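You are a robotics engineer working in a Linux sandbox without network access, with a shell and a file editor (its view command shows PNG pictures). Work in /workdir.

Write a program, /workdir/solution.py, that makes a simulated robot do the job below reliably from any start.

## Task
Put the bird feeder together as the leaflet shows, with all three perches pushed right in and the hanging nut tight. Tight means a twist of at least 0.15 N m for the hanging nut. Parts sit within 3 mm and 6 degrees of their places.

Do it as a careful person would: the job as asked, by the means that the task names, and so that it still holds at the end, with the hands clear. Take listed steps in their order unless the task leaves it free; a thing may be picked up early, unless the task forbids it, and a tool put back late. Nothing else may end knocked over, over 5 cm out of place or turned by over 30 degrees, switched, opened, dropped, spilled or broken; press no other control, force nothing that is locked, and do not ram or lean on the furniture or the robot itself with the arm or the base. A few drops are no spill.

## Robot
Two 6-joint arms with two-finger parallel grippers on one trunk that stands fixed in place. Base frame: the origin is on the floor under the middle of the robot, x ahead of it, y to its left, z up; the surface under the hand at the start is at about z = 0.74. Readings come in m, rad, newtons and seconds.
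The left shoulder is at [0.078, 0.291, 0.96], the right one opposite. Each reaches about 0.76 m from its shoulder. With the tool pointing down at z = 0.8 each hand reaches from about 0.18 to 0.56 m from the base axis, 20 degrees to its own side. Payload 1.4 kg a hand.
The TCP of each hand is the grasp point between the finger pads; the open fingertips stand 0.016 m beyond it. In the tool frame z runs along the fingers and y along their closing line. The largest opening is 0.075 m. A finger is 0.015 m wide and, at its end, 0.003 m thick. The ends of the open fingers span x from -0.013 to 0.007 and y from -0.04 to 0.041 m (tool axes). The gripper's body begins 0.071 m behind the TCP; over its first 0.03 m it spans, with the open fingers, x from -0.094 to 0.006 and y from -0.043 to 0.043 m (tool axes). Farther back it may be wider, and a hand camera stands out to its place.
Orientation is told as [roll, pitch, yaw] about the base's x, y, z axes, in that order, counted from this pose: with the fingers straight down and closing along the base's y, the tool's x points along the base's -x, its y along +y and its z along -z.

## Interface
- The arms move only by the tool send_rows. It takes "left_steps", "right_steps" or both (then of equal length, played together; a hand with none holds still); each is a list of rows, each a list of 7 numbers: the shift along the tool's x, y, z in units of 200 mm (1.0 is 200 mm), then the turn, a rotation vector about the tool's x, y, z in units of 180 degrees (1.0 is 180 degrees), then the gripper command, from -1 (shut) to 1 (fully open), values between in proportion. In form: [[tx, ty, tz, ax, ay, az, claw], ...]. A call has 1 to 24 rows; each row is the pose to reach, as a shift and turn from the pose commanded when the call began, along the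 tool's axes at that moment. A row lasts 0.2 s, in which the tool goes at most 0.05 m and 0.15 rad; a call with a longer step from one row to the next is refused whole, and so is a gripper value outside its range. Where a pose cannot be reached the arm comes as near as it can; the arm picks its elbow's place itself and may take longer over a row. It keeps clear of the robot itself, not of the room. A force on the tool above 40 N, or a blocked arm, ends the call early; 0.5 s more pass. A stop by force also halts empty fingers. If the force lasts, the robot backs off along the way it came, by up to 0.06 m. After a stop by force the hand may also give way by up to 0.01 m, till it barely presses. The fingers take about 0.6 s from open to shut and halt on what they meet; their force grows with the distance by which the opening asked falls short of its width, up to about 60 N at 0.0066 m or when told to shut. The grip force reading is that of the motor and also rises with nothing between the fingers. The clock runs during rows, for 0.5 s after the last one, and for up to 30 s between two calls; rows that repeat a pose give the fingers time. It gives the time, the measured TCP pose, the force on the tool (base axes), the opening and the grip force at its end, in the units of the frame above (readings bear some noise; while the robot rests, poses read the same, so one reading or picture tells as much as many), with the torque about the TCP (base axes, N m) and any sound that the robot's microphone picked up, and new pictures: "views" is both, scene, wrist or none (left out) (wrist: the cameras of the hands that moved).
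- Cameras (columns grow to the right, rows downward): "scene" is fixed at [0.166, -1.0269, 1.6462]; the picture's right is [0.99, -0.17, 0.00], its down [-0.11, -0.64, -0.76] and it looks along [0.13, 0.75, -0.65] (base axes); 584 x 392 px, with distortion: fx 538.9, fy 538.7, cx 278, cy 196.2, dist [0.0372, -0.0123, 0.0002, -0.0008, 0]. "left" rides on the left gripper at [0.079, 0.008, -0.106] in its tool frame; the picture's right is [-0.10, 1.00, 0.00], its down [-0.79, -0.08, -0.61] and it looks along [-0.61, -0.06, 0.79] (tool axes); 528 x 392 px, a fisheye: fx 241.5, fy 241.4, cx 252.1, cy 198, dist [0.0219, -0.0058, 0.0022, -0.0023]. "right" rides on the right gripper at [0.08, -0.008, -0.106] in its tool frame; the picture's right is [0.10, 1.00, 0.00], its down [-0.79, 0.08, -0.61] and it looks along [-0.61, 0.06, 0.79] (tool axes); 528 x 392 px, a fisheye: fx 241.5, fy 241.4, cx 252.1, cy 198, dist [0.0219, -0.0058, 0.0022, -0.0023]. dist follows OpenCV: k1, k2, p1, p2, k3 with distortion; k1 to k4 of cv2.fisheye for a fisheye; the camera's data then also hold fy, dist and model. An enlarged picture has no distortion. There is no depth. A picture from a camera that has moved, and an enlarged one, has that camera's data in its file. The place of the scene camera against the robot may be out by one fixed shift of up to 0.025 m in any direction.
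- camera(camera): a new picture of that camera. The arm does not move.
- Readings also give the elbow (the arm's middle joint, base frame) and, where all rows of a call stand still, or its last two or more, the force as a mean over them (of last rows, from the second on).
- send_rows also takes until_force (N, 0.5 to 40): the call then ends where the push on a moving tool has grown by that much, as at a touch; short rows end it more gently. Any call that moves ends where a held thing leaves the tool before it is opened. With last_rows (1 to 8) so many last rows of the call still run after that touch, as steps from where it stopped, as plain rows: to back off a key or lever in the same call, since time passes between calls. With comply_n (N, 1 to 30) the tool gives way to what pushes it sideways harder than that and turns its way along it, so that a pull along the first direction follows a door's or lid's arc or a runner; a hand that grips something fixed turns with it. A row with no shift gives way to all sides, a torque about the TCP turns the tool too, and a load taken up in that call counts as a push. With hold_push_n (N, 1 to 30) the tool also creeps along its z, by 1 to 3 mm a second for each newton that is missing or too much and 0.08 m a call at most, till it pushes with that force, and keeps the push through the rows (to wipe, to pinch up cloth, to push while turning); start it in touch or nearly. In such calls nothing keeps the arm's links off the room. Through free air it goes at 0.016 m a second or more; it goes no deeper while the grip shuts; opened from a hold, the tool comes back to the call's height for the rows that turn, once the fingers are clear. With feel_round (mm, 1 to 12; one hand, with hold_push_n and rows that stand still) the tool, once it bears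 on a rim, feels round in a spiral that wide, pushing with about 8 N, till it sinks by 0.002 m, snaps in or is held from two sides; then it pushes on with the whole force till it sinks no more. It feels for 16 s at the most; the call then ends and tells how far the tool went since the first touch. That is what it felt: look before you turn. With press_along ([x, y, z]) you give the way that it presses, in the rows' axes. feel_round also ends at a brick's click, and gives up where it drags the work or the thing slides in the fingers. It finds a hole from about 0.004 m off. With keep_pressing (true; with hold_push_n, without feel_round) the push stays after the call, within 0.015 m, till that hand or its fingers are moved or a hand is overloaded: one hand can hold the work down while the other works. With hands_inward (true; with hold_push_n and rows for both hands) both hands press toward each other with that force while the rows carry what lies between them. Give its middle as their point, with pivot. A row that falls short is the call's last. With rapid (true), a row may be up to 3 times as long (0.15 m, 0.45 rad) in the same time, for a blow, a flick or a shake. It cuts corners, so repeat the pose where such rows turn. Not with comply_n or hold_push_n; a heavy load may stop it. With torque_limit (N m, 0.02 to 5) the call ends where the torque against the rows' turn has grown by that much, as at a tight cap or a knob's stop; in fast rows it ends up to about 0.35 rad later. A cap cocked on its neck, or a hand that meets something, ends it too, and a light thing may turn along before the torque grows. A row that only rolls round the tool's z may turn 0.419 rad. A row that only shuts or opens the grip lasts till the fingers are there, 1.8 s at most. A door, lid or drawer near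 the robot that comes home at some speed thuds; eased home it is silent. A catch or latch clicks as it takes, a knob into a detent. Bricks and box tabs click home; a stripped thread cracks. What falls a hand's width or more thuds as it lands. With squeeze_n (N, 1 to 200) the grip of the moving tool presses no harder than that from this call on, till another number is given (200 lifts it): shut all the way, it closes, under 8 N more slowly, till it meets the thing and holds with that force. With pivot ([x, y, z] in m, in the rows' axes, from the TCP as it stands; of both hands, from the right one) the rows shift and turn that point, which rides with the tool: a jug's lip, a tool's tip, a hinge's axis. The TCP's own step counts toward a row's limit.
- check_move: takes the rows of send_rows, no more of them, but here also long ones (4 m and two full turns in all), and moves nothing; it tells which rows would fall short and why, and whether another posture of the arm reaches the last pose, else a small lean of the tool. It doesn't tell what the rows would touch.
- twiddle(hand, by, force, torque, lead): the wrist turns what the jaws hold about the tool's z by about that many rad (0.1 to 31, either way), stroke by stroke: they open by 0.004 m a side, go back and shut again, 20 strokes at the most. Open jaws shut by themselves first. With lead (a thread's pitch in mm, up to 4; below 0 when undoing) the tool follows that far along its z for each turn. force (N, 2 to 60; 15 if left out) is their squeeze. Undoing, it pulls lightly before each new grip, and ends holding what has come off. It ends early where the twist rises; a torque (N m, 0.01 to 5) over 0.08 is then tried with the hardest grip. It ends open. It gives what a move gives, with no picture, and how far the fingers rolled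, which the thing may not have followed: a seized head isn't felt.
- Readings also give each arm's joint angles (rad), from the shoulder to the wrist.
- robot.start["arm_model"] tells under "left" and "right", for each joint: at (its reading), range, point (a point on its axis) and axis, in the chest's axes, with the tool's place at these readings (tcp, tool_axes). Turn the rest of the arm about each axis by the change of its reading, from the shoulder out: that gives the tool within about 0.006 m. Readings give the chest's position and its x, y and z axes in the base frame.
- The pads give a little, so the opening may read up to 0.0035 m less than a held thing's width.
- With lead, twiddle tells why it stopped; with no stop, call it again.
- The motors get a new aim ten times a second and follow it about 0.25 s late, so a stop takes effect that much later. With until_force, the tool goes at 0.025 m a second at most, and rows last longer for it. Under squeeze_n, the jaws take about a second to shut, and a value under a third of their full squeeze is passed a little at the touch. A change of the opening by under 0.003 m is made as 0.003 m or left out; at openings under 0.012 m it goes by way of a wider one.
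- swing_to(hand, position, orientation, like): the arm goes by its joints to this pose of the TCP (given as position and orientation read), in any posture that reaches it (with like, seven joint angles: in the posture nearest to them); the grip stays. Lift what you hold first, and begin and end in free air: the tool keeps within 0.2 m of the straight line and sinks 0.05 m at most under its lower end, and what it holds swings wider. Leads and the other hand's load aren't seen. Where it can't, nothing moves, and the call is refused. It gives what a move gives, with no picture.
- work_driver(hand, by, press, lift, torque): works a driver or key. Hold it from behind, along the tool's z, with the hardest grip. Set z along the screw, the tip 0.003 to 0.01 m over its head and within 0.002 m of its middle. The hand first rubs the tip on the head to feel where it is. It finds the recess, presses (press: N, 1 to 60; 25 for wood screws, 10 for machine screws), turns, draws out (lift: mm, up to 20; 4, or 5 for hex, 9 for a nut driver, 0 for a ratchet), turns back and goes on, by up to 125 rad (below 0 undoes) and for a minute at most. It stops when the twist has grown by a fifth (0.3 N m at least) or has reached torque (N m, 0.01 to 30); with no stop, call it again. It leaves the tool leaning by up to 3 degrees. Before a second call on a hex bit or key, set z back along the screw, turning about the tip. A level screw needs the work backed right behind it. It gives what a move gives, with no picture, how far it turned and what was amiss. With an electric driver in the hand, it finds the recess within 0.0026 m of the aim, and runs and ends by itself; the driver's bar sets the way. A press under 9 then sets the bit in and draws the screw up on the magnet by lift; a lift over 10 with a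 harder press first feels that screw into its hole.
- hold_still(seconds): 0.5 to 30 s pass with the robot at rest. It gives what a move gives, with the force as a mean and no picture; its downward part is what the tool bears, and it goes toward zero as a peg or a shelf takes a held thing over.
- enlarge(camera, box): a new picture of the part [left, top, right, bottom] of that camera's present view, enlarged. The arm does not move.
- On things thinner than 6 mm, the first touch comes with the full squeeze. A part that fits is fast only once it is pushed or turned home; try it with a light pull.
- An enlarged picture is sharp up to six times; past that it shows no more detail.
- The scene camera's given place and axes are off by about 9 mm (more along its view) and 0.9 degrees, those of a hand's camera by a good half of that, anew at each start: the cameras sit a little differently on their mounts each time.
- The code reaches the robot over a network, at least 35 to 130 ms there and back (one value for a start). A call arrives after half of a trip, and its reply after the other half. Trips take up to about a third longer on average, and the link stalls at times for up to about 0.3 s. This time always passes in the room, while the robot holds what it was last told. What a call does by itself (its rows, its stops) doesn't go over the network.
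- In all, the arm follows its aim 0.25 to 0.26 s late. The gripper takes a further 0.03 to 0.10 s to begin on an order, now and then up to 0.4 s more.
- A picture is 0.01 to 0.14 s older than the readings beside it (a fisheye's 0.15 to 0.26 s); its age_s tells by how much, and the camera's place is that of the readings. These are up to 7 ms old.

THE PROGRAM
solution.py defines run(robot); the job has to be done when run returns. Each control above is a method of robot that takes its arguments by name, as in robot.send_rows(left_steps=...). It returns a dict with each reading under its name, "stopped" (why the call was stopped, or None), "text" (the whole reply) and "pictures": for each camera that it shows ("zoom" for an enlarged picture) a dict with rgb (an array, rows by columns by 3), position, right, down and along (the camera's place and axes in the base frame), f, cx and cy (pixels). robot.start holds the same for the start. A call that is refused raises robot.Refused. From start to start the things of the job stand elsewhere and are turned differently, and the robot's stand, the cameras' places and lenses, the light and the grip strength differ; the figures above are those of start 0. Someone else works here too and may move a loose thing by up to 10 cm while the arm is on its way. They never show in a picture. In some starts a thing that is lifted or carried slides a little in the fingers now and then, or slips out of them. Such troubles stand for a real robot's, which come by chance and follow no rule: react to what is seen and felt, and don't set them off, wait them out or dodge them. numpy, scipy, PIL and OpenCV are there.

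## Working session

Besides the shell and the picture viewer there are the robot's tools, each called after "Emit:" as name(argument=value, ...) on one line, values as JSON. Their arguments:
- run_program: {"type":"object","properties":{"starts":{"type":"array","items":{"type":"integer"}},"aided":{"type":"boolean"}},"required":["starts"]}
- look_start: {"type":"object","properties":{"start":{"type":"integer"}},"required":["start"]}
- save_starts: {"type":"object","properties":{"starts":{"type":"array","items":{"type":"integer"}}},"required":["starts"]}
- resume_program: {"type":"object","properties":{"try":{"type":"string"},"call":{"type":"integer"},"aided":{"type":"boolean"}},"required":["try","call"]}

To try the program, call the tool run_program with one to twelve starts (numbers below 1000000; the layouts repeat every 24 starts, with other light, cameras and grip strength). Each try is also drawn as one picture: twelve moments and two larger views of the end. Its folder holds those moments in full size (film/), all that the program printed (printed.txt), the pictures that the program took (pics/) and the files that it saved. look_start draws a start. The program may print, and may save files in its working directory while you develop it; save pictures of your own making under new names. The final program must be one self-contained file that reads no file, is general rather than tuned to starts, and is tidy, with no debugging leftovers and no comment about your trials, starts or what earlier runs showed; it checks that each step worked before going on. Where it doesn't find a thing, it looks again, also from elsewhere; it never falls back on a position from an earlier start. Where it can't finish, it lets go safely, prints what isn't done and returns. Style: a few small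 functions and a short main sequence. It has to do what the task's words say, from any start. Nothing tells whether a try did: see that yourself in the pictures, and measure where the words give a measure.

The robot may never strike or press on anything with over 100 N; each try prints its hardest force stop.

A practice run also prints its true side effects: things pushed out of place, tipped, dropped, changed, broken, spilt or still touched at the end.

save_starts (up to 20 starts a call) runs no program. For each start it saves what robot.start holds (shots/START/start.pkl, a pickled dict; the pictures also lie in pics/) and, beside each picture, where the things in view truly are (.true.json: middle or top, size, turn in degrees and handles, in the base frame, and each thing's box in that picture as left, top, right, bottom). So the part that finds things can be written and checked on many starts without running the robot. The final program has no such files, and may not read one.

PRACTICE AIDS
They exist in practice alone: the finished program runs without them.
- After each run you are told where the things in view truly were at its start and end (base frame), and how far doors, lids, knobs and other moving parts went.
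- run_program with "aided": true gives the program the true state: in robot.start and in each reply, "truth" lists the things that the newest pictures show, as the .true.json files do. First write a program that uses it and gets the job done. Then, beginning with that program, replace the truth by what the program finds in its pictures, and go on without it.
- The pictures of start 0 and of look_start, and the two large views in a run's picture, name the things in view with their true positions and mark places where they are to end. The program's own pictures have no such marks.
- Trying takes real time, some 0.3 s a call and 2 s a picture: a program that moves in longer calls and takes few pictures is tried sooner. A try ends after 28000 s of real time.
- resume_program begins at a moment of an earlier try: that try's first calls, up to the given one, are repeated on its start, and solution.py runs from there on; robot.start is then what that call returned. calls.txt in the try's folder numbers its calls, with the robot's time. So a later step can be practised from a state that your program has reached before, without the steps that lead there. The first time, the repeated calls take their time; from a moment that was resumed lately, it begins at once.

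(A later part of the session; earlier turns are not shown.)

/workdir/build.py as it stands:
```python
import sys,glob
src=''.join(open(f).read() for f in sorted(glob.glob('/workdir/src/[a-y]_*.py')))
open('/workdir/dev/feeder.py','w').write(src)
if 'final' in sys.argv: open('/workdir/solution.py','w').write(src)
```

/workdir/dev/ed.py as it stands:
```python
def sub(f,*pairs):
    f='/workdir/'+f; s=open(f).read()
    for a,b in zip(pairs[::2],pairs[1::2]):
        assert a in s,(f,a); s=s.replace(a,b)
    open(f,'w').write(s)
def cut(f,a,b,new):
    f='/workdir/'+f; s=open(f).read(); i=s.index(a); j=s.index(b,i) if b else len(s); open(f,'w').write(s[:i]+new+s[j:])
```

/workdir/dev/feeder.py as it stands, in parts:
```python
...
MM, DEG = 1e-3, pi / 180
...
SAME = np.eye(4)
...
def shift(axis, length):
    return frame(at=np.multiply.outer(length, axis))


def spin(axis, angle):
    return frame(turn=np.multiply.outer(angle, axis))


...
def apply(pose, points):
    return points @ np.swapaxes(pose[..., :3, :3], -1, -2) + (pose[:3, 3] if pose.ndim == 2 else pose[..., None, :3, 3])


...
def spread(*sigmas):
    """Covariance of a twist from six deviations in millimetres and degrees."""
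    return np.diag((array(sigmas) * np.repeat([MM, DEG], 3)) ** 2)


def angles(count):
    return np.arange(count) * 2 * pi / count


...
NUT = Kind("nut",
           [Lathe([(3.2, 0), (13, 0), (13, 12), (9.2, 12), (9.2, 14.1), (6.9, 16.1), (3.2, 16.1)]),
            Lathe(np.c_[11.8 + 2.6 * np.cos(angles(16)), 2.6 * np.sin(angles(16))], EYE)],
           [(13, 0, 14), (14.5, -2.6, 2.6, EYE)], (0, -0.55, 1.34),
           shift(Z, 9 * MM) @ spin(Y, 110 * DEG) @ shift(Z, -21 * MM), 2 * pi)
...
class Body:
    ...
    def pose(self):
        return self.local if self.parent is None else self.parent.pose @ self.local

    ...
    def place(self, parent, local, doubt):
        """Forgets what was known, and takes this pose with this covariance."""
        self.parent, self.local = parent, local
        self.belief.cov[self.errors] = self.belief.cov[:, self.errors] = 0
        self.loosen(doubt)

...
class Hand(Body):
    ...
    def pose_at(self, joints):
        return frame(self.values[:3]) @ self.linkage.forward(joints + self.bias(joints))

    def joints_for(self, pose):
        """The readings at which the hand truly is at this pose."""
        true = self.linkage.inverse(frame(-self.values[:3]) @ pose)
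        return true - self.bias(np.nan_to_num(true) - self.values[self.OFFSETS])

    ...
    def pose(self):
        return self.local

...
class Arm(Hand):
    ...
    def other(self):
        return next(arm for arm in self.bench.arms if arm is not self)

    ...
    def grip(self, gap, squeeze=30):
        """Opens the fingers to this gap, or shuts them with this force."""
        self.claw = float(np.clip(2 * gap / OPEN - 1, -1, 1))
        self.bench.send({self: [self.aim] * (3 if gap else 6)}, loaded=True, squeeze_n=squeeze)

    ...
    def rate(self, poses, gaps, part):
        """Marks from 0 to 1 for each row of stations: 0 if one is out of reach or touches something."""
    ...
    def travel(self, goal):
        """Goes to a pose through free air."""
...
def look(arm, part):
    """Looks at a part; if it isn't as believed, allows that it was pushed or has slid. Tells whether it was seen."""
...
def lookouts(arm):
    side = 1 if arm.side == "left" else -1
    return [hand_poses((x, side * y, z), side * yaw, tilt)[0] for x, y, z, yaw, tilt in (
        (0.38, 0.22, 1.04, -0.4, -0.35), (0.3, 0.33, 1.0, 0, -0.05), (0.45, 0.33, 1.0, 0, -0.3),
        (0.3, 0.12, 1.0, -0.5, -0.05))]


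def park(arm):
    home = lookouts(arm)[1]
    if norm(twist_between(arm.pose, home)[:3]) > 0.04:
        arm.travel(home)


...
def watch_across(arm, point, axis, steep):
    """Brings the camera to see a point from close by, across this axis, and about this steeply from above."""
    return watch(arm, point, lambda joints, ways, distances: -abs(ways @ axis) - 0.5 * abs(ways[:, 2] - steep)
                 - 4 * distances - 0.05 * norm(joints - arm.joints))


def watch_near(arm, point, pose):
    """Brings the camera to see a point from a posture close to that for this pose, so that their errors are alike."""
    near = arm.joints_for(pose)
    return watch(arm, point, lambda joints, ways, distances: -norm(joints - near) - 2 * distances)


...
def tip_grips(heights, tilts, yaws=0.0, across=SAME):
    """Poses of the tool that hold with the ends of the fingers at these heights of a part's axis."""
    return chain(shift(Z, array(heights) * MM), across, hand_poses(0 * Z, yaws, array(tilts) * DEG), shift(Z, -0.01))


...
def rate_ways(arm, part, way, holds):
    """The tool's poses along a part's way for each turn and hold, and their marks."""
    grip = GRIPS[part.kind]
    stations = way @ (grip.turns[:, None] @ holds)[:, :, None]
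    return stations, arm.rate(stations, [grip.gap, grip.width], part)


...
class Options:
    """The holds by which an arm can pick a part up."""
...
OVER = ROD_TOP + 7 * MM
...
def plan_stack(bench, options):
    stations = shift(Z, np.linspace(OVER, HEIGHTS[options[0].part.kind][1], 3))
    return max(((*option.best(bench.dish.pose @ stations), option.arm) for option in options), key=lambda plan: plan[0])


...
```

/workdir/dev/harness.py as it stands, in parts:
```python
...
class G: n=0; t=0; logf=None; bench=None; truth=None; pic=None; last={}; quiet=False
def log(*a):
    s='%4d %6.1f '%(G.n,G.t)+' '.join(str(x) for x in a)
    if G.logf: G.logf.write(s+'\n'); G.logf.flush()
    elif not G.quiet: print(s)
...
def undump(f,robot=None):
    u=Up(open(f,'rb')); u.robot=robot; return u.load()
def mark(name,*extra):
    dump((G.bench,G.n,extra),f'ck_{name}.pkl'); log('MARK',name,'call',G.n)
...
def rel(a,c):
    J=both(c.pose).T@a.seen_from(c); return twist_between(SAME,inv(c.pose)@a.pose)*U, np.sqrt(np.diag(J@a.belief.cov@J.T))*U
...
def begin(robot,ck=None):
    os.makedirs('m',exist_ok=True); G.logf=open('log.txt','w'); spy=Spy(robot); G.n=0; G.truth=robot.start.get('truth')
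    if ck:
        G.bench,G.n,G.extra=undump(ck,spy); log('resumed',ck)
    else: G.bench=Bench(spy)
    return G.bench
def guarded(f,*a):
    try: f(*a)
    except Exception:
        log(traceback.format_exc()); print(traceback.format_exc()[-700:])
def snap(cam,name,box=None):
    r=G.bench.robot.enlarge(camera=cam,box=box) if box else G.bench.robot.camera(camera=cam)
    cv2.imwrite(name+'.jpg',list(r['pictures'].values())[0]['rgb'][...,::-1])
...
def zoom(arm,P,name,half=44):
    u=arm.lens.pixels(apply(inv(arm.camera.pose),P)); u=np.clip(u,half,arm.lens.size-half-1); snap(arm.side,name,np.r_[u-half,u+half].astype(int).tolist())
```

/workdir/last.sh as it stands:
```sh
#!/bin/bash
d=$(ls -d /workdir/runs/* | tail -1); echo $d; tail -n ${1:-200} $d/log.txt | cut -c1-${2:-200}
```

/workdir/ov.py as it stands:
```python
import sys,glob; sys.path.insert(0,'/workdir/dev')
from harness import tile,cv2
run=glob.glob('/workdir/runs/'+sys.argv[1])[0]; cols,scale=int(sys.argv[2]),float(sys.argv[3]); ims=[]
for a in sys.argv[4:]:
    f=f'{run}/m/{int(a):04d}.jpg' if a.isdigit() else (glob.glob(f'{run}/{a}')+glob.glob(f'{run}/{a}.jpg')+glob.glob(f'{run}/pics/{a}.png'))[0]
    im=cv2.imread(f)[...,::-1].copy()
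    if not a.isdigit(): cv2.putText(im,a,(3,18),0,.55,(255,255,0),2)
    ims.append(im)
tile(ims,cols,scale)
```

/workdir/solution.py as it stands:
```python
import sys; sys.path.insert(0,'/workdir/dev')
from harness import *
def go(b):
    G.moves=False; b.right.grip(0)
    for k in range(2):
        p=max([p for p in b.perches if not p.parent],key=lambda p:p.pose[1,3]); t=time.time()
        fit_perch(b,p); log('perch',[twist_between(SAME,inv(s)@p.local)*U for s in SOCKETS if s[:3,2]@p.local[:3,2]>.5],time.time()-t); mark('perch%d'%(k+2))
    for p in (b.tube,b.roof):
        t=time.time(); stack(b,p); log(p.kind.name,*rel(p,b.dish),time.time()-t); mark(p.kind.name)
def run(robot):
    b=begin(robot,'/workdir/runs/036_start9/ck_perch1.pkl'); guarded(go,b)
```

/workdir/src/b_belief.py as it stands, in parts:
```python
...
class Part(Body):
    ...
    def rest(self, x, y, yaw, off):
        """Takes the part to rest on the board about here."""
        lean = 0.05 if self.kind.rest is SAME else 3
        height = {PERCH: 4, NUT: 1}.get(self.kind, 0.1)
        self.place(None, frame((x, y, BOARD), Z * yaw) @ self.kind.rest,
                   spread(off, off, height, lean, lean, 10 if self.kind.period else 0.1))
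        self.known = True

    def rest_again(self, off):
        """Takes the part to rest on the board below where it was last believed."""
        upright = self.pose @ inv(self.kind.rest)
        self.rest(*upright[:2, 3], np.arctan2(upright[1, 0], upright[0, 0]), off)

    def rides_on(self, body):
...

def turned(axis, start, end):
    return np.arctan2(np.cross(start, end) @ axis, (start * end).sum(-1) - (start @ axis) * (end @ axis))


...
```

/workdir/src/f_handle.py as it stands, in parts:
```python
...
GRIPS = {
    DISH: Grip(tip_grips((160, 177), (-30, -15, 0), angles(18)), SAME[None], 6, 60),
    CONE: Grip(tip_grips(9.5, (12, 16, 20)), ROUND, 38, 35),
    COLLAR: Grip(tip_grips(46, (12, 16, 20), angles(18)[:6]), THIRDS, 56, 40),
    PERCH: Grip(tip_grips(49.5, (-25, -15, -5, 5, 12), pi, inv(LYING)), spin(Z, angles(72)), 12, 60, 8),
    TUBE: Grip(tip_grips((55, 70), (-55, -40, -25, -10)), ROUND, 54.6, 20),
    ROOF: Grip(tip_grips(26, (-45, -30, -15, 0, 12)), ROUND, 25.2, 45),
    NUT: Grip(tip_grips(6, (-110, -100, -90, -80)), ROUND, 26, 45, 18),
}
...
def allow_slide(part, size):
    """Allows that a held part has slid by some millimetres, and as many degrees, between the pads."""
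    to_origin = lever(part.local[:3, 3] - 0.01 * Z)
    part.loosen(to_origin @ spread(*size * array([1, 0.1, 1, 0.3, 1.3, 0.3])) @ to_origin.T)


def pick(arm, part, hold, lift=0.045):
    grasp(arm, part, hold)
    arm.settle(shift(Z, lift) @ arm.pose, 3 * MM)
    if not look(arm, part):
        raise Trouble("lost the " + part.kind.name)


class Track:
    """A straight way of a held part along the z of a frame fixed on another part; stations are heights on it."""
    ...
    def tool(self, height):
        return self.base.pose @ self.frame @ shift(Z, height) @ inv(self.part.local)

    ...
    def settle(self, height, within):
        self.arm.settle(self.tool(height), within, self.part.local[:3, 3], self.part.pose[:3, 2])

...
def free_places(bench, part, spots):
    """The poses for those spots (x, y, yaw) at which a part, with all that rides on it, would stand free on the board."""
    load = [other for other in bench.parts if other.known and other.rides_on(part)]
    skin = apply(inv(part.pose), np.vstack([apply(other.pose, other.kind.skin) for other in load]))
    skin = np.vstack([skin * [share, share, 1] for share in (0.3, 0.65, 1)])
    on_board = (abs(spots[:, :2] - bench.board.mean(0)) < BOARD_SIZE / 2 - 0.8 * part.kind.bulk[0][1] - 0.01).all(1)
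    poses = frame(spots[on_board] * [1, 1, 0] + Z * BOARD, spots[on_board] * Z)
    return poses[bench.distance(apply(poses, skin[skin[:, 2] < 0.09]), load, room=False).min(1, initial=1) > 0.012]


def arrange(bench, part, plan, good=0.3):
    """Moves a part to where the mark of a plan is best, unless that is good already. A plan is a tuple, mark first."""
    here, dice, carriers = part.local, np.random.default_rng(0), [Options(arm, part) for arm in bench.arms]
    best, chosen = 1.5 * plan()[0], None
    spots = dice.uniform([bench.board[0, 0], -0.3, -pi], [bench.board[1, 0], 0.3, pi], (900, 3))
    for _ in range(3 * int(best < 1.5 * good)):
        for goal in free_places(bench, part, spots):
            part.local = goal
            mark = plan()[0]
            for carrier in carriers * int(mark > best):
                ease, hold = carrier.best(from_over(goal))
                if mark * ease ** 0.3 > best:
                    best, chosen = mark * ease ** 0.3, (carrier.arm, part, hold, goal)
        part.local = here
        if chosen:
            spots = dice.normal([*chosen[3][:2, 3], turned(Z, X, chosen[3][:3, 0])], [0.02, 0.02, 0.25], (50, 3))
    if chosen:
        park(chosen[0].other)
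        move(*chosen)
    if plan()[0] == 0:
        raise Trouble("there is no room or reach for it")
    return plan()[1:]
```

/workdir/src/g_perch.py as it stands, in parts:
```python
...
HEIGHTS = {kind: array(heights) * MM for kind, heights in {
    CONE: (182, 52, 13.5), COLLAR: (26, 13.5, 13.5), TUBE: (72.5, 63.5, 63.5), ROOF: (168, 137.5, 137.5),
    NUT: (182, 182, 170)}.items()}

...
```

```bash
cd /workdir && ./last.sh 150 150
```

```text
/workdir/runs/043_start9
 223    0.0 resumed /workdir/runs/036_start9/ck_perch1.pkl
 227  375.9 see R perch ok agree 0.95 chi 2.6 size 181 [-0.2  1.  -1.3  0.3  1.3 -0.3] 0.3s
 229  378.0 see R perch ok agree 0.92 chi 13.1 size 200 [-0.3  1.9 -0.8  0.   0.2  0.3] 0.2s
 236  386.9 see R perch ok agree 0.82 chi 1.2 size 200 [ 1.1  0.3 -2.   0.  -0.   0. ] 0.2s
 238  391.0 see R collar ok agree 0.63 chi 10.9 size 186 [-3.5  2.  -0.5 -0.1 -0.1  0.6] 0.5s
 239  391.0 see R dish ok agree 0.74 chi 2.3 size 200 [ 0.5  0.2 -0.8 -0.1  0.1  0.2] 0.3s
 243  398.8 see R perch ok agree 0.92 chi 0.8 size 200 [-0.5 -0.3  0.9 -0.  -0.2  0.1] 0.2s
 244  398.8 see R collar NO agree 0.00 chi 0.0 size 200 [ 0.2 -0.   0.2  0.  -0.  -0. ] 0.3s
 245  398.8 see R collar NO agree 0.00 chi 1.1 size 200 [-0.5  2.   1.   5.3  0.4 -0.1] 0.3s
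 246  398.8 see R dish NO agree 0.00 chi 0.0 size 200 [ 0.1 -0.   0.1  0.  -0.  -0. ] 0.2s
 247  398.8 see R dish NO agree 0.00 chi 0.1 size 200 [ 1.4 -1.5  0.2  0.  -0.  -0. ] 0.2s
 250  407.9 see L collar ok agree 0.75 chi 27.2 size 173 [-3.2 -3.8  0.1  0.5 -0.5 -0.6] 0.7s
 251  407.9 see L dish ok agree 0.76 chi 1.2 size 142 [ 0.3 -0.4 -0.6 -0.  -0.  -0. ] 0.5s
 252  407.9 see L perch ok agree 0.78 chi 5.0 size 180 [-0.1  0.4 -2.  -0.1  0.1  0.1] 0.2s
 266  424.7 see L collar ok agree 0.79 chi 4.7 size 184 [ 0.7  0.2 -0.4  0.4 -0.3  0.1] 0.5s
 267  424.7 see L perch ok agree 0.97 chi 1.7 size 176 [ 0.  -1.  -0.2 -0.3 -3.5 -0.3] 0.2s
 267  424.7 perch [array([ 0.07,  0.75, 29.88,  0.28,  3.5 , -0.11])] 90.23192954063416
 267  424.7 MARK perch2 call 267
 272  441.0 see L dish ok agree 0.89 chi 1.6 size 200 [-0.  -1.   0.9 -0.2 -0.1 -0.2] 0.4s
 275  444.1 see L dish ok agree 0.88 chi 6.8 size 200 [ 1.5  1.6  0.3  0.1 -0.2  0. ] 0.4s
 286  458.4 see L dish ok agree 0.93 chi 2.3 size 200 [ 8.2  2.2  0.   0.6 -2.  -0.3] 0.4s
 289  471.0 see L dish ok agree 0.88 chi 4.2 size 194 [ -4.1 -14.1   0.2  -5.    1.5  -0.5] 0.5s
 297  482.2 see L collar ok agree 0.84 chi 4.0 size 163 [ 0.2  2.  -1.3 -0.2  0.2 -9.9] 0.7s
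 298  482.2 see L dish ok agree 0.79 chi 0.8 size 200 [-0.1  0.2  0.  -0.  -0.  -0.2] 0.4s
 302  492.9 see R perch ok agree 0.96 chi 1.5 size 179 [-0.6  0.9 -0.8  0.2  1.2 -0.2] 0.2s
 304  494.8 see R perch ok agree 0.93 chi 1.6 size 200 [ 0.4  0.5 -0.7 -0.   0.1  0. ] 0.2s
 309  502.2 see R perch ok agree 0.92 chi 1.3 size 200 [ 1.1  0.1 -1.9  0.  -0.3  0.1] 0.2s
 312  509.9 see R collar ok agree 0.66 chi 4.5 size 197 [-1.3  0.1 -1.1 -0.3  0.4  0.6] 0.7s
 313  509.9 see R dish ok agree 0.84 chi 5.4 size 200 [-0.3  0.9 -0.3  0.2  0.2 -0. ] 0.4s
 317  517.8 see R perch ok agree 0.94 chi 0.5 size 200 [-0.2 -0.4  0.1 -0.3 -0.1  0.1] 0.2s
 318  517.8 see R collar NO agree 0.00 chi 0.1 size 200 [-0.1 -0.2 -0.3 -0.   0.  -0. ] 0.4s
 319  517.8 see R collar NO agree 0.00 chi 0.0 size 200 [ 0.4 -0.3 -0.6  0.3  0.4  0. ] 0.4s
 320  517.8 see R dish ok agree 0.86 chi 1.2 size 200 [ 0.3 -0.9 -0.6 -0.1  0.1 -0.1] 0.4s
 324  529.0 see L collar ok agree 0.81 chi 14.9 size 151 [-1.4 -3.8  0.1 -0.6 -0.1 -0.3] 0.6s
 325  529.0 see L dish ok agree 0.80 chi 1.0 size 200 [-0.5  0.2 -0.1  0.   0.  -0.1] 0.5s
 326  529.0 see L perch ok agree 0.80 chi 10.8 size 195 [-0.3  1.9 -1.5 -0.5 -0.1 -0.3] 0.3s
 336  541.8 see L collar ok agree 0.87 chi 2.1 size 151 [ 0.4  0.7 -0.1 -0.2 -0.  -0.2] 0.7s
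 337  541.8 see L perch ok agree 0.96 chi 1.7 size 173 [-0.7 -0.7  0.1  3.3  0.7 -0.8] 0.2s
 337  541.8 perch [array([-0.17, -0.66, 30.49,  0.77,  3.31,  0.03])] 204.36950135231018
 337  541.8 MARK perch3 call 337
 343  558.0 see L tube ok agree 0.87 chi 2.3 size 80 [-0.2  1.  -1.1 -0.   0.1  0. ] 0.3s
 345  560.1 see L tube ok agree 0.85 chi 5.6 size 80 [ 0.1  1.7 -0.6  0.   0.2  0. ] 0.3s
 351  569.5 see L tube ok agree 0.80 chi 0.6 size 80 [-0.5  0.1 -1.4  0.1  0.4 -0. ] 0.3s
 354  577.5 see L collar ok agree 0.82 chi 1.9 size 185 [-1.  -0.6 -1.3 -0.   0.2 -0.2] 0.7s
 355  577.5 see L dish ok agree 0.69 chi 5.9 size 200 [-0.7 -0.5 -0.3 -0.   0.1 -0.1] 0.5s
 356  577.5 see L rod NO agree 0.52 chi 5.6 size 122 [-0.7 -0.2 -0.1 -0.  -0.2 -0. ] 0.1s
 358  582.6 see L tube ok agree 0.85 chi 0.3 size 80 [-0.1  0.1  0.1 -0.2 -0.   0. ] 0.2s
 363  589.7 see L tube ok agree 0.86 chi 0.1 size 80 [ 0.   0.2 -0.   0.3 -0.1 -0. ] 0.3s
 364  589.7 see L collar ok agree 0.84 chi 2.3 size 200 [ 0.4 -0.3 -0.8 -0.1 -0.1  0.1] 0.7s
 365  589.7 see L dish ok agree 0.69 chi 2.4 size 200 [-0.3 -0.3 -0.1 -0.  -0.  -0. ] 0.5s
 368  599.5 see R collar ok agree 0.63 chi 8.0 size 200 [-0.7  0.5 -1.1 -0.2 -0.3  0.7] 0.7s
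 369  599.5 see R dish NO agree 0.54 chi 0.3 size 82 [ 0.1 -0.3 -0.1  0.   0.   0. ] 0.4s
 370  599.5 see R dish ok agree 0.58 chi 0.5 size 82 [-0.8  0.  -0.   0.   0.   5. ] 0.4s
 371  599.5 see R tube ok agree 0.80 chi 3.2 size 80 [-0.3 -0.6 -0.2  0.1 -0.3  0. ] 0.3s
 377  609.1 see L tube ok agree 0.76 chi 0.2 size 80 [-0.   0.4 -0.8  0.4  0.   0. ] 0.3s
 377  609.1 tube [ 0.52  0.03 62.39 -0.53  0.34 80.05] [0.56 0.56 0.75 0.37 0.31 3.01] 90.00201630592346
 377  609.1 MARK tube call 377
 381  631.8 see L dish ok agree 0.86 chi 1.3 size 200 [-0.1 -1.5 -0.  -0.1 -0.  -0. ] 0.5s
 383  634.1 see L dish ok agree 0.86 chi 1.1 size 200 [-0.4 -0.4 -0.3 -0.   0.  -0.2] 0.5s
 390  644.2 see L dish ok agree 0.87 chi 4.4 size 200 [10.1  1.1  3.3  0.3 -3.  -0.3] 0.6s
 393  651.4 see L dish ok agree 0.85 chi 0.6 size 199 [-0.   0.4  0.9  0.5  0.  -0.4] 0.4s
 401  663.5 see L collar ok agree 0.71 chi 2.5 size 178 [ 2.1  3.  -0.6 -0.   0.4  5. ] 0.7s
 402  663.5 see L dish ok agree 0.78 chi 4.5 size 200 [-0.4  1.7  1.   0.  -0.  -0.1] 0.5s
 406  674.7 see R roof ok agree 0.95 chi 16.5 size 172 [ 1.7 -0.6 -3.1 -0.2  0.4  0.2] 0.2s
 408  676.7 see R roof ok agree 0.91 chi 3.3 size 187 [ 0.7  0.5 -0.9 -0.   0.1  0.1] 0.2s
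 415  685.9 see R roof ok agree 0.79 chi 2.0 size 178 [-2.2  0.1 -2.1 -0.1  1.3 -0. ] 0.2s
 418  692.8 see R collar NO agree 0.53 chi 6.4 size 195 [-1.8  4.  -0.5  0.4  0.   0.3] 0.7s
 419  692.8 see R collar NO agree 0.52 chi 1.5 size 185 [-1.9  4.8 -1.3  0.7  0.1  0.7] 0.7s
 420  692.8 see R dish ok agree 0.73 chi 7.6 size 200 [-1.9  4.6  0.2  0.4  0.   0.1] 0.5s
 421  692.8 see R rod ok agree 0.94 chi 0.1 size 112 [ 0.1  0.2 -0.1  0.   0.   0. ] 0.1s
 426  701.0 see R roof ok agree 0.61 chi 0.7 size 187 [-0.  -0.4  0.3  0.1  0.3 -0. ] 0.3s
 427  701.0 see R collar NO agree 0.48 chi 2.6 size 200 [ 0.7 -0.3 -0.4  0.2 -0.1 -0.2] 0.7s
 428  701.0 see R collar NO agree 0.49 chi 0.0 size 199 [ 0.6 -0.  -0.4  0.6 -0.  -0.2] 0.6s
 429  701.0 see R dish ok agree 0.69 chi 0.7 size 200 [ 0.3  0.6  0.1  0.1 -0.1  0.1] 0.3s
 430  701.0 see R rod NO agree 0.00 chi 0.1 size 174 [ 0.   0.  -0.1  0.   0.   0. ] 0.1s
 433  710.8 see L collar ok agree 0.68 chi 5.8 size 200 [-2.1 -2.2 -0.5 -0.1  0.2 -0.3] 0.6s
 434  710.8 see L dish ok agree 0.75 chi 2.5 size 200 [-0.   0.2 -0.2 -0.  -0.1 -0. ] 0.5s
 435  710.8 see L rod ok agree 0.73 chi 1.8 size 130 [-0.3 -0.  -0.  -0.   0.  -0. ] 0.2s
 436  710.8 see L roof ok agree 0.78 chi 4.8 size 200 [-0.3  0.5 -0.  -0.5 -0.3 -0. ] 0.2s
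 448  727.8 see R roof ok agree 0.84 chi 1.3 size 163 [-0.5  0.9  2.2  0.5  0.3  0. ] 0.3s
 448  727.8 roof [  0.16   0.2  139.6    0.25  -0.42  40.  ] [0.52 0.52 0.71 0.24 0.25 3.  ] 229.90697026252747
 448  727.8 MARK roof call 448
```

View /workdir/runs/043_start9/film.png

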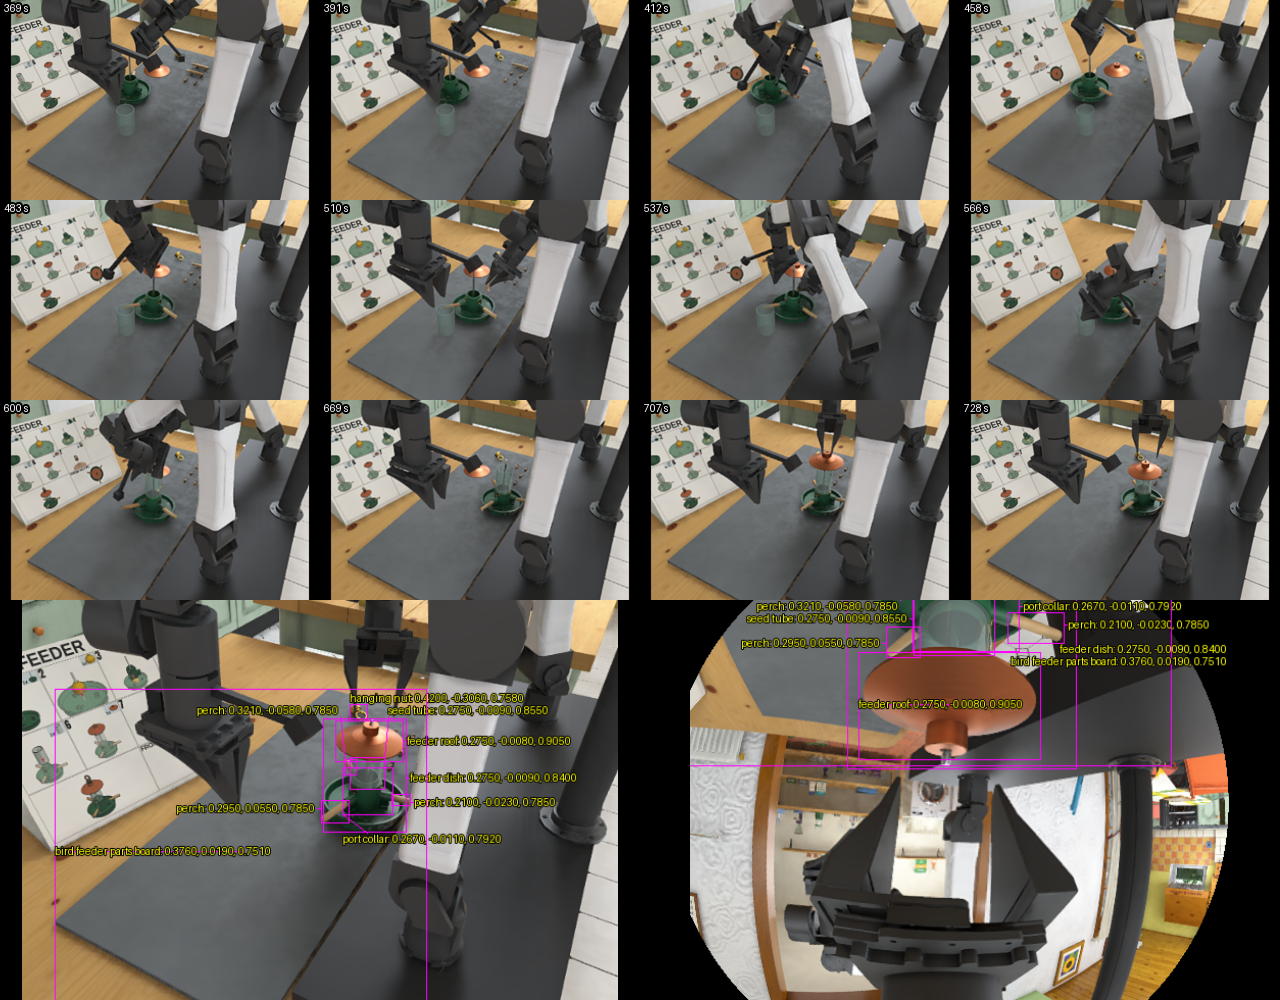

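```bash
cd /workdir && sed -i 's/ROOF: (168, 137.5, 137.5)/ROOF: (168, 139.5, 139.5)/; s/NUT: (182, 182, 170)/NUT: (182, 182, 172.3)/' src/g_perch.py && python3 build.py && python3 - <<'EOF'
import sys; sys.path.insert(0,'dev')
from harness import *
b,n,e=undump('runs/043_start9/ck_roof.pkl')
for a in b.arms: a.joints=a.joints_for(lookouts(a)[1]); a.local=a.pose_at(a.joints)
print(b.nut.pose.round(3), b.dish.pose[:3,3])
for a in b.arms:
    o=Options(a,b.nut); print(a.side,o.marks,[round(float(np.arctan2(-h[0,2],-h[2,2])/DEG)) for h in o.holds])
    if len(o.holds): print(rate_ways(a,b.nut,b.dish.pose@shift(Z,array([.189,.178])),o.holds)[1].T)
    H=tip_grips(23,(0,-15),array([pi/2,-pi/2]))
    ways=b.dish.pose@shift(Z,.175)@spin(Z,angles(18)[:,None]-np.linspace(0,pi,7))
    print(a.rate(ways[:,None]@H[:,None],[.04,.005],b.nut).T)
EOF
```

```text
[[ 0.36 -0.35 -0.87  0.44]
 [-0.14 -0.94  0.31 -0.32]
 [-0.92  0.01 -0.39  0.77]
 [ 0.    0.    0.    1.  ]] [ 0.28 -0.01  0.75]
left [] []
[[0.   0.   0.   0.   0.   0.   0.   0.   0.   0.   0.18 0.24 0.23 0.21 0.   0.   0.   0.  ]
 [0.   0.   0.   0.   0.   0.   0.   0.   0.   0.   0.   0.17 0.23 0.   0.   0.   0.   0.  ]
 [0.   0.18 0.24 0.23 0.21 0.   0.   0.   0.   0.   0.   0.   0.   0.   0.   0.   0.   0.  ]
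 [0.   0.   0.17 0.23 0.   0.   0.   0.   0.   0.   0.   0.   0.   0.   0.   0.   0.   0.  ]]
right [] []
[[0.41 0.   0.   0.   0.   0.   0.   0.   0.   0.   0.   0.   0.   0.   0.   0.   0.4  0.4 ]
 [0.2  0.   0.   0.   0.   0.   0.   0.   0.   0.   0.   0.   0.   0.   0.   0.   0.22 0.32]
 [0.   0.   0.   0.   0.   0.   0.   0.4  0.4  0.41 0.   0.   0.   0.   0.   0.   0.   0.  ]
 [0.   0.   0.   0.   0.   0.   0.   0.22 0.32 0.2  0.   0.   0.   0.   0.   0.   0.   0.  ]]
```

```bash
cd /workdir && sed -i 's/tip_grips(6, (-110, -100, -90, -80))/tip_grips(6, (-110, -100, -90, -80, 90, 110))/' src/f_handle.py && python3 build.py && cat > solution.py <<'EOF'
import sys; sys.path.insert(0,'/workdir/dev')
from harness import *
def go(b):
    G.moves=False; part=b.nut; dish=b.dish
    b.roof.place(dish,shift(Z,.1395),spread(.4,.4,.4,1,1,1))
    hold,arm=arrange(b,part,lambda:plan_stack(b,[Options(a,part) for a in b.arms[1:]]),.3); log('nut',part.pose.round(2),hold.round(2)); mark('nut_arranged')
    park(arm.other); pick(arm,part,hold); log('gap',arm.gap); mark('nut_held')
    track=Track(arm,part,dish,SAME,[OVER,.178])
    marks=[b.collar,b.roof,dish]
    watch_near(arm,b.rod.pose[:3,3]-.06*Z,track.tool(OVER))
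    for o in marks+[b.rod]: look(arm,o)
    arm.travel(track.tool(OVER+.006)); track.settle(.189,1.5*MM); allow_slide(part,1)
    for o in [part]+marks+[b.rod]: look(arm,o)
    log(*rel(part,b.rod)); zoom(arm,b.rod.pose[:3,3],'z0'); snap(arm.side,'w0')
    arm.other.grip(0); watch_across(arm.other,b.rod.pose[:3,3],Z,.1)
    for o in [b.roof,b.rod,part]: look(arm.other,o)
    log(*rel(part,b.rod)); zoom(arm.other,b.rod.pose[:3,3],'z1')
    track.settle(.185,.7*MM); log(*rel(part,b.rod)); mark('nut_over',track)
def run(robot):
    b=begin(robot,'/workdir/runs/043_start9/ck_roof.pkl'); guarded(go,b)
EOF
```

```text
(no output)
```

Emit:
resume_program(try="043_start9", call=448)

```text
start 9: the program ran to its end; ended at 728 s after 0 calls; force stops 0; side effects: none; picture: runs/044_start9/film.png
truly, at the start (base frame, m): feeder dish middle [0.296, 0.043, 0.84], turned 131.0 degrees; seed cone middle [0.241, 0.199, 0.762], turned -175.0 degrees; port collar middle [0.27, 0.307, 0.778], turned 85.0 degrees; perch middle [0.308, -0.151, 0.763], turned -90.0 degrees; perch middle [0.309, -0.211, 0.763], turned -90.0 degrees; perch middle [0.309, -0.271, 0.763], turned -90.0 degrees; seed tube middle [0.372, 0.2, 0.791], turned -163.0 degrees; feeder roof middle [0.461, -0.164, 0.765], turned -109.0 degrees; hanging nut middle [0.42, -0.306, 0.758], turned -112.0 degrees; bird feeder parts board middle [0.376, 0.019, 0.751], turned -90.0 degrees; bird feeder leaflet middle [0.71, 0.114, 0.873], turned -103.0 degrees
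truly, at the end (base frame, m): feeder dish middle [0.275, -0.011, 0.84], turned 163.0 degrees; port collar middle [0.267, -0.013, 0.792], turned -78.0 degrees; perch middle [0.295, 0.054, 0.785], turned 162.0 degrees; perch middle [0.32, -0.061, 0.785], turned 42.0 degrees; perch middle [0.209, -0.024, 0.785], turned -82.0 degrees; seed tube middle [0.275, -0.01, 0.855], turned -11.0 degrees; feeder roof middle [0.275, -0.01, 0.905], turned -1.0 degrees; hanging nut middle [0.421, -0.306, 0.758], turned -112.0 degrees; bird feeder parts board middle [0.376, 0.019, 0.751], turned -90.0 degrees
Traceback (most recent call last):
  File "/workdir/dev/harness.py", line 83, in guarded
    try: f(*a)
         ~^^^^
  File "solution.py", line 6, in go
    hold,arm=arrange(b,part,lambda:plan_stack(b,[Options(a,part) for a in b.arms[1:]]),.3); log('nut',part.pose.round(2),hold.round(2)); mark('nut_arranged')
             ~~~~~~~^^^^^^^^^^^^^^^^^^^^^^^^^^^^^^^^^^^^^^^^^^^^^^^^^^^^^^^^^^^^^^^^^^^^^^
  File "/workdir/dev/feeder.py", line 1335, in arrange
    raise Trouble("there is no room or reach for it")
feeder.Trouble: there is no room or reach for it
```

```bash
cd /workdir && ./last.sh 150 150
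```

```text
/workdir/runs/044_start9
 448    0.0 resumed /workdir/runs/043_start9/ck_roof.pkl
 448    0.0 Traceback (most recent call last):
  File "/workdir/dev/harness.py", line 83, in guarded
    try: f(*a)
         ~^^^^
  File "solution.py", line 6, in go
    hold,arm=arrange(b,part,lambda:plan_stack(b,[Options(a,part) for a in b.arms[1:]]),.3); log('nut',part.pose.round(2),hold.round(2)); mark('nut_arr
             ~~~~~~~^^^^^^^^^^^^^^^^^^^^^^^^^^^^^^^^^^^^^^^^^^^^^^^^^^^^^^^^^^^^^^^^^^^^^^
  File "/workdir/dev/feeder.py", line 1335, in arrange
    raise Trouble("there is no room or reach for it")
feeder.Trouble: there is no room or reach for it
```

```bash
cd /workdir && python3 - <<'EOF'
import sys; sys.path.insert(0,'dev')
from ed import *
sub('src/f_handle.py',
'''    skin = apply(inv(part.pose), np.vstack(''','''    skin = apply(part.kind.rest @ inv(part.pose), np.vstack(''',
'''load, room=False).min(1, initial=1) > 0.012]''','''load, room=False).min(1, initial=1) > 0.012] @ part.kind.rest''',
'''            spots = dice.normal([*chosen[3][:2, 3], turned(Z, X, chosen[3][:3, 0])], [0.02, 0.02, 0.25], (50, 3))''',
'''            spots = dice.normal(spot_of(chosen[3], part.kind), [0.02, 0.02, 0.25], (50, 3))''')
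sub('src/b_belief.py','''        upright = self.pose @ inv(self.kind.rest)
        self.rest(*upright[:2, 3], np.arctan2(upright[1, 0], upright[0, 0]), off)
''','''        self.rest(*spot_of(self.pose, self.kind), off)
''','''def turned(axis,''','''def spot_of(pose, kind):
    """The x, y and yaw of a part that rests on the board."""
    upright = pose @ inv(kind.rest)
    return array([*upright[:2, 3], np.arctan2(upright[1, 0], upright[0, 0])])


def turned(axis,''')
EOF
python3 build.py && python3 - <<'EOF'
import sys; sys.path.insert(0,'dev')
from harness import *
b,n,e=undump('runs/043_start9/ck_roof.pkl')
a=b.right; part=b.nut
o=Options(a,b.nut); print(a.side,o.marks,[round(float(np.arctan2(-h[0,2],-h[2,2])/DEG)) for h in o.holds])
H=GRIPS[NUT].poses
print(rate_ways(a,b.nut,b.dish.pose@shift(Z,array([.189,.178])),H)[1].T)
F.move=lambda *c:(print('move',c[0].side,c[2].round(2),spot_of(c[3],NUT)),setattr(part,'local',c[3])); F.park=lambda a:0
t=time.time(); print(arrange(b,part,lambda:plan_stack(b,[Options(a,part) for a in b.arms[1:]]),.3),time.time()-t)
EOF
```

```text
right [0.85 0.9 ] [90, 110]
[[0.   0.   0.   0.   0.   0.   0.   0.   0.   0.   0.   0.   0.   0.   0.   0.   0.   0.  ]
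 [0.   0.   0.   0.   0.   0.   0.   0.   0.   0.   0.   0.   0.   0.   0.   0.   0.   0.  ]
 [0.   0.16 0.   0.   0.   0.   0.   0.   0.   0.   0.   0.   0.   0.   0.   0.   0.   0.  ]
 [0.39 0.54 0.23 0.   0.   0.   0.   0.   0.   0.   0.   0.   0.   0.   0.   0.   0.   0.  ]
 [0.   0.   0.   0.   0.   0.   0.   0.   0.   0.   0.   0.   0.   0.   0.   0.   0.   0.  ]
 [0.   0.   0.   0.   0.   0.   0.   0.   0.   0.   0.   0.   0.   0.   0.   0.   0.   0.  ]]
move right [[ 0.34  0.   -0.94  0.01]
 [ 0.    1.    0.    0.  ]
 [ 0.94  0.    0.34  0.  ]
 [ 0.    0.    0.    1.  ]] [ 0.36 -0.33  1.23]
(array([[-0.17,  0.  ,  0.98, -0.01],
       [ 0.  ,  1.  ,  0.  ,  0.  ],
       [-0.98,  0.  , -0.17,  0.01],
       [ 0.  ,  0.  ,  0.  ,  1.  ]]), <feeder.Arm object at 0x7f1cf1a94910>) 15.888827085494995
```

```bash
cd /workdir && sed -i 's/tip_grips(6, (-110, -100, -90, -80, 90, 110))/tip_grips(6, (-110, -95, -80, -70, 90, 110))/' src/f_handle.py && python3 build.py && sed -i 's/    b.roof.place(dish/    dish.loosen(spread(2,2,0,0,0,2)); b.roof.place(dish/' solution.py
```

```text
(no output)
```

Emit:
resume_program(try="043_start9", call=448)

```text
start 9: the program ran to its end; ended at 828 s after 58 calls; force stops 0; side effects: bf nut is still touched; picture: runs/045_start9/film.png
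truly, at the start (base frame, m): feeder dish middle [0.296, 0.043, 0.84], turned 131.0 degrees; seed cone middle [0.241, 0.199, 0.762], turned -175.0 degrees; port collar middle [0.27, 0.307, 0.778], turned 85.0 degrees; perch middle [0.308, -0.151, 0.763], turned -90.0 degrees; perch middle [0.309, -0.211, 0.763], turned -90.0 degrees; perch middle [0.309, -0.271, 0.763], turned -90.0 degrees; seed tube middle [0.372, 0.2, 0.791], turned -163.0 degrees; feeder roof middle [0.461, -0.164, 0.765], turned -109.0 degrees; hanging nut middle [0.42, -0.306, 0.758], turned -112.0 degrees; bird feeder parts board middle [0.376, 0.019, 0.751], turned -90.0 degrees; bird feeder leaflet middle [0.71, 0.114, 0.873], turned -103.0 degrees
truly, at the end (base frame, m): feeder dish middle [0.275, -0.011, 0.84], turned 163.0 degrees; port collar middle [0.267, -0.013, 0.792], turned -78.0 degrees; perch middle [0.295, 0.054, 0.785], turned 162.0 degrees; perch middle [0.32, -0.061, 0.785], turned 42.0 degrees; perch middle [0.209, -0.024, 0.785], turned -82.0 degrees; seed tube middle [0.275, -0.01, 0.855], turned -11.0 degrees; feeder roof middle [0.275, -0.01, 0.905], turned -1.0 degrees; hanging nut middle [0.273, -0.007, 0.956], turned -172.0 degrees; bird feeder parts board middle [0.376, 0.019, 0.751], turned -90.0 degrees; bird feeder leaflet middle [0.71, 0.114, 0.873], turned -103.0 degrees
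```

```bash
cd /workdir && ./last.sh 150 150
```

```text
/workdir/runs/045_start9
 448    0.0 resumed /workdir/runs/043_start9/ck_roof.pkl
 452  750.8 see R nut ok agree 0.65 chi 3.2 size 178 [ 0.7  0.9 -0.1  0.9 -1.4 -0.4] 0.5s
 454  753.2 see R nut ok agree 0.56 chi 2.7 size 200 [ 0.3  0.6 -0.5  0.6 -0.4 -0.1] 0.5s
 459  760.5 see R nut NO agree 0.55 chi 1.4 size 180 [ 0.4 -0.  -0.9 -0.7  0.8 -0.8] 0.4s
 460  760.5 see R nut ok agree 0.67 chi 0.8 size 150 [-0.3  0.2  0.4 -4.5  1.3 -2.8] 0.4s
 463  767.4 see R nut ok agree 0.59 chi 0.3 size 179 [-0.1  0.1  0.   0.1  0.2 -0.1] 0.6s
 469  777.5 see R nut ok agree 0.73 chi 9.3 size 111 [-2.2  1.8 -5.5 -2.  -0.8 -2.2] 0.5s
 469  777.5 nut [[-0.11 -0.93  0.36  0.35]
 [-0.35  0.37  0.86 -0.34]
 [-0.93 -0.03 -0.37  0.76]
 [ 0.    0.    0.    1.  ]] [[-0.17  0.    0.98 -0.01]
 [ 0.    1.    0.    0.  ]
 [-0.98  0.   -0.17  0.01]
 [ 0.    0.    0.    1.  ]]
 469  777.5 MARK nut_arranged call 469
 473  787.2 see R nut ok agree 0.59 chi 16.9 size 178 [-2.   0.1  0.4  2.2  0.4  0.9] 0.5s
 475  789.5 see R nut NO agree 0.52 chi 12.4 size 200 [-0.1 -1.5  0.2  0.7 -0.1  0.1] 0.5s
 476  789.5 see R nut ok agree 0.66 chi 3.5 size 149 [-0.  -1.4 -0.3  0.9 -0.1  0.1] 0.5s
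 480  796.9 see R nut ok agree 0.59 chi 2.6 size 197 [-0.   0.9 -2.2  2.4 -0.5 -0.3] 0.5s
 480  796.9 gap 0.0252
 480  796.9 MARK nut_held call 480
 483  804.5 see R collar NO agree 0.51 chi 2.9 size 173 [-1.4 -1.2 -1.7 -0.2  0.1 -0.4] 0.8s
 484  804.5 see R collar NO agree 0.52 chi 0.3 size 162 [-1.3 -1.1 -1.8 -0.3 -0.  -0.6] 0.8s
 485  804.5 see R roof ok agree 0.74 chi 2.4 size 199 [-1.4  1.2 -1.5  0.1 -0.1 -0. ] 0.3s
 486  804.5 see R dish ok agree 0.59 chi 3.4 size 200 [ 0.3 -2.3 -0.2 -0.1 -0.2  0.7] 0.5s
 487  804.5 see R rod NO agree 0.55 chi 0.3 size 106 [ 0.1 -0.2  0.1  0.   0.1  0. ] 0.2s
 490  812.1 see R nut ok agree 0.56 chi 1.0 size 200 [-0.2  1.   0.4  0.4  0.1  0.2] 0.5s
 491  812.1 see R roof ok agree 0.62 chi 1.1 size 164 [ 0.2  0.8  0.4  0.2 -0.1  0. ] 0.3s
 492  812.1 see R rod NO agree 0.51 chi 1.9 size 181 [ 0.2 -0.6  0.3  0.1  0.1 -0. ] 0.2s
 492  812.1 [-1.14  0.89  6.83 -0.34  0.54 20.58] [0.8  0.5  0.4  0.33 0.36 0.75]
 497  819.3 see L roof ok agree 0.82 chi 3.3 size 200 [ 0.6 -1.4 -0.4 -0.2  0.1  0. ] 0.3s
 498  819.3 see L rod ok agree 0.73 chi 0.6 size 136 [-0.   0.   0.2 -0.  -0.  -0. ] 0.2s
 499  819.3 see L nut NO agree 0.26 chi 20.9 size 143 [ 0.1 -3.1 -1.7 -0.3  0.  -0. ] 0.6s
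 500  819.3 see L nut ok agree 0.83 chi 4.3 size 118 [-0.5 -7.  -2.7 -2.1 -0.4 -5.8] 0.5s
 500  819.3 [-7.07 -0.57  4.14 -0.92  2.46 14.8 ] [1.07 0.41 0.31 0.5  0.44 2.3 ]
 506  827.5 [-0.4   0.35  4.34 -0.01  0.07 19.96] [1.13 0.82 0.7  0.52 0.47 2.31]
 506  827.5 MARK nut_over call 506
```

```bash
cd /workdir && python3 ov.py '045*' 4 .75 452 454 480 490 492 w0 z0 z1 499 500 498 484
```

```text
(no output)
```

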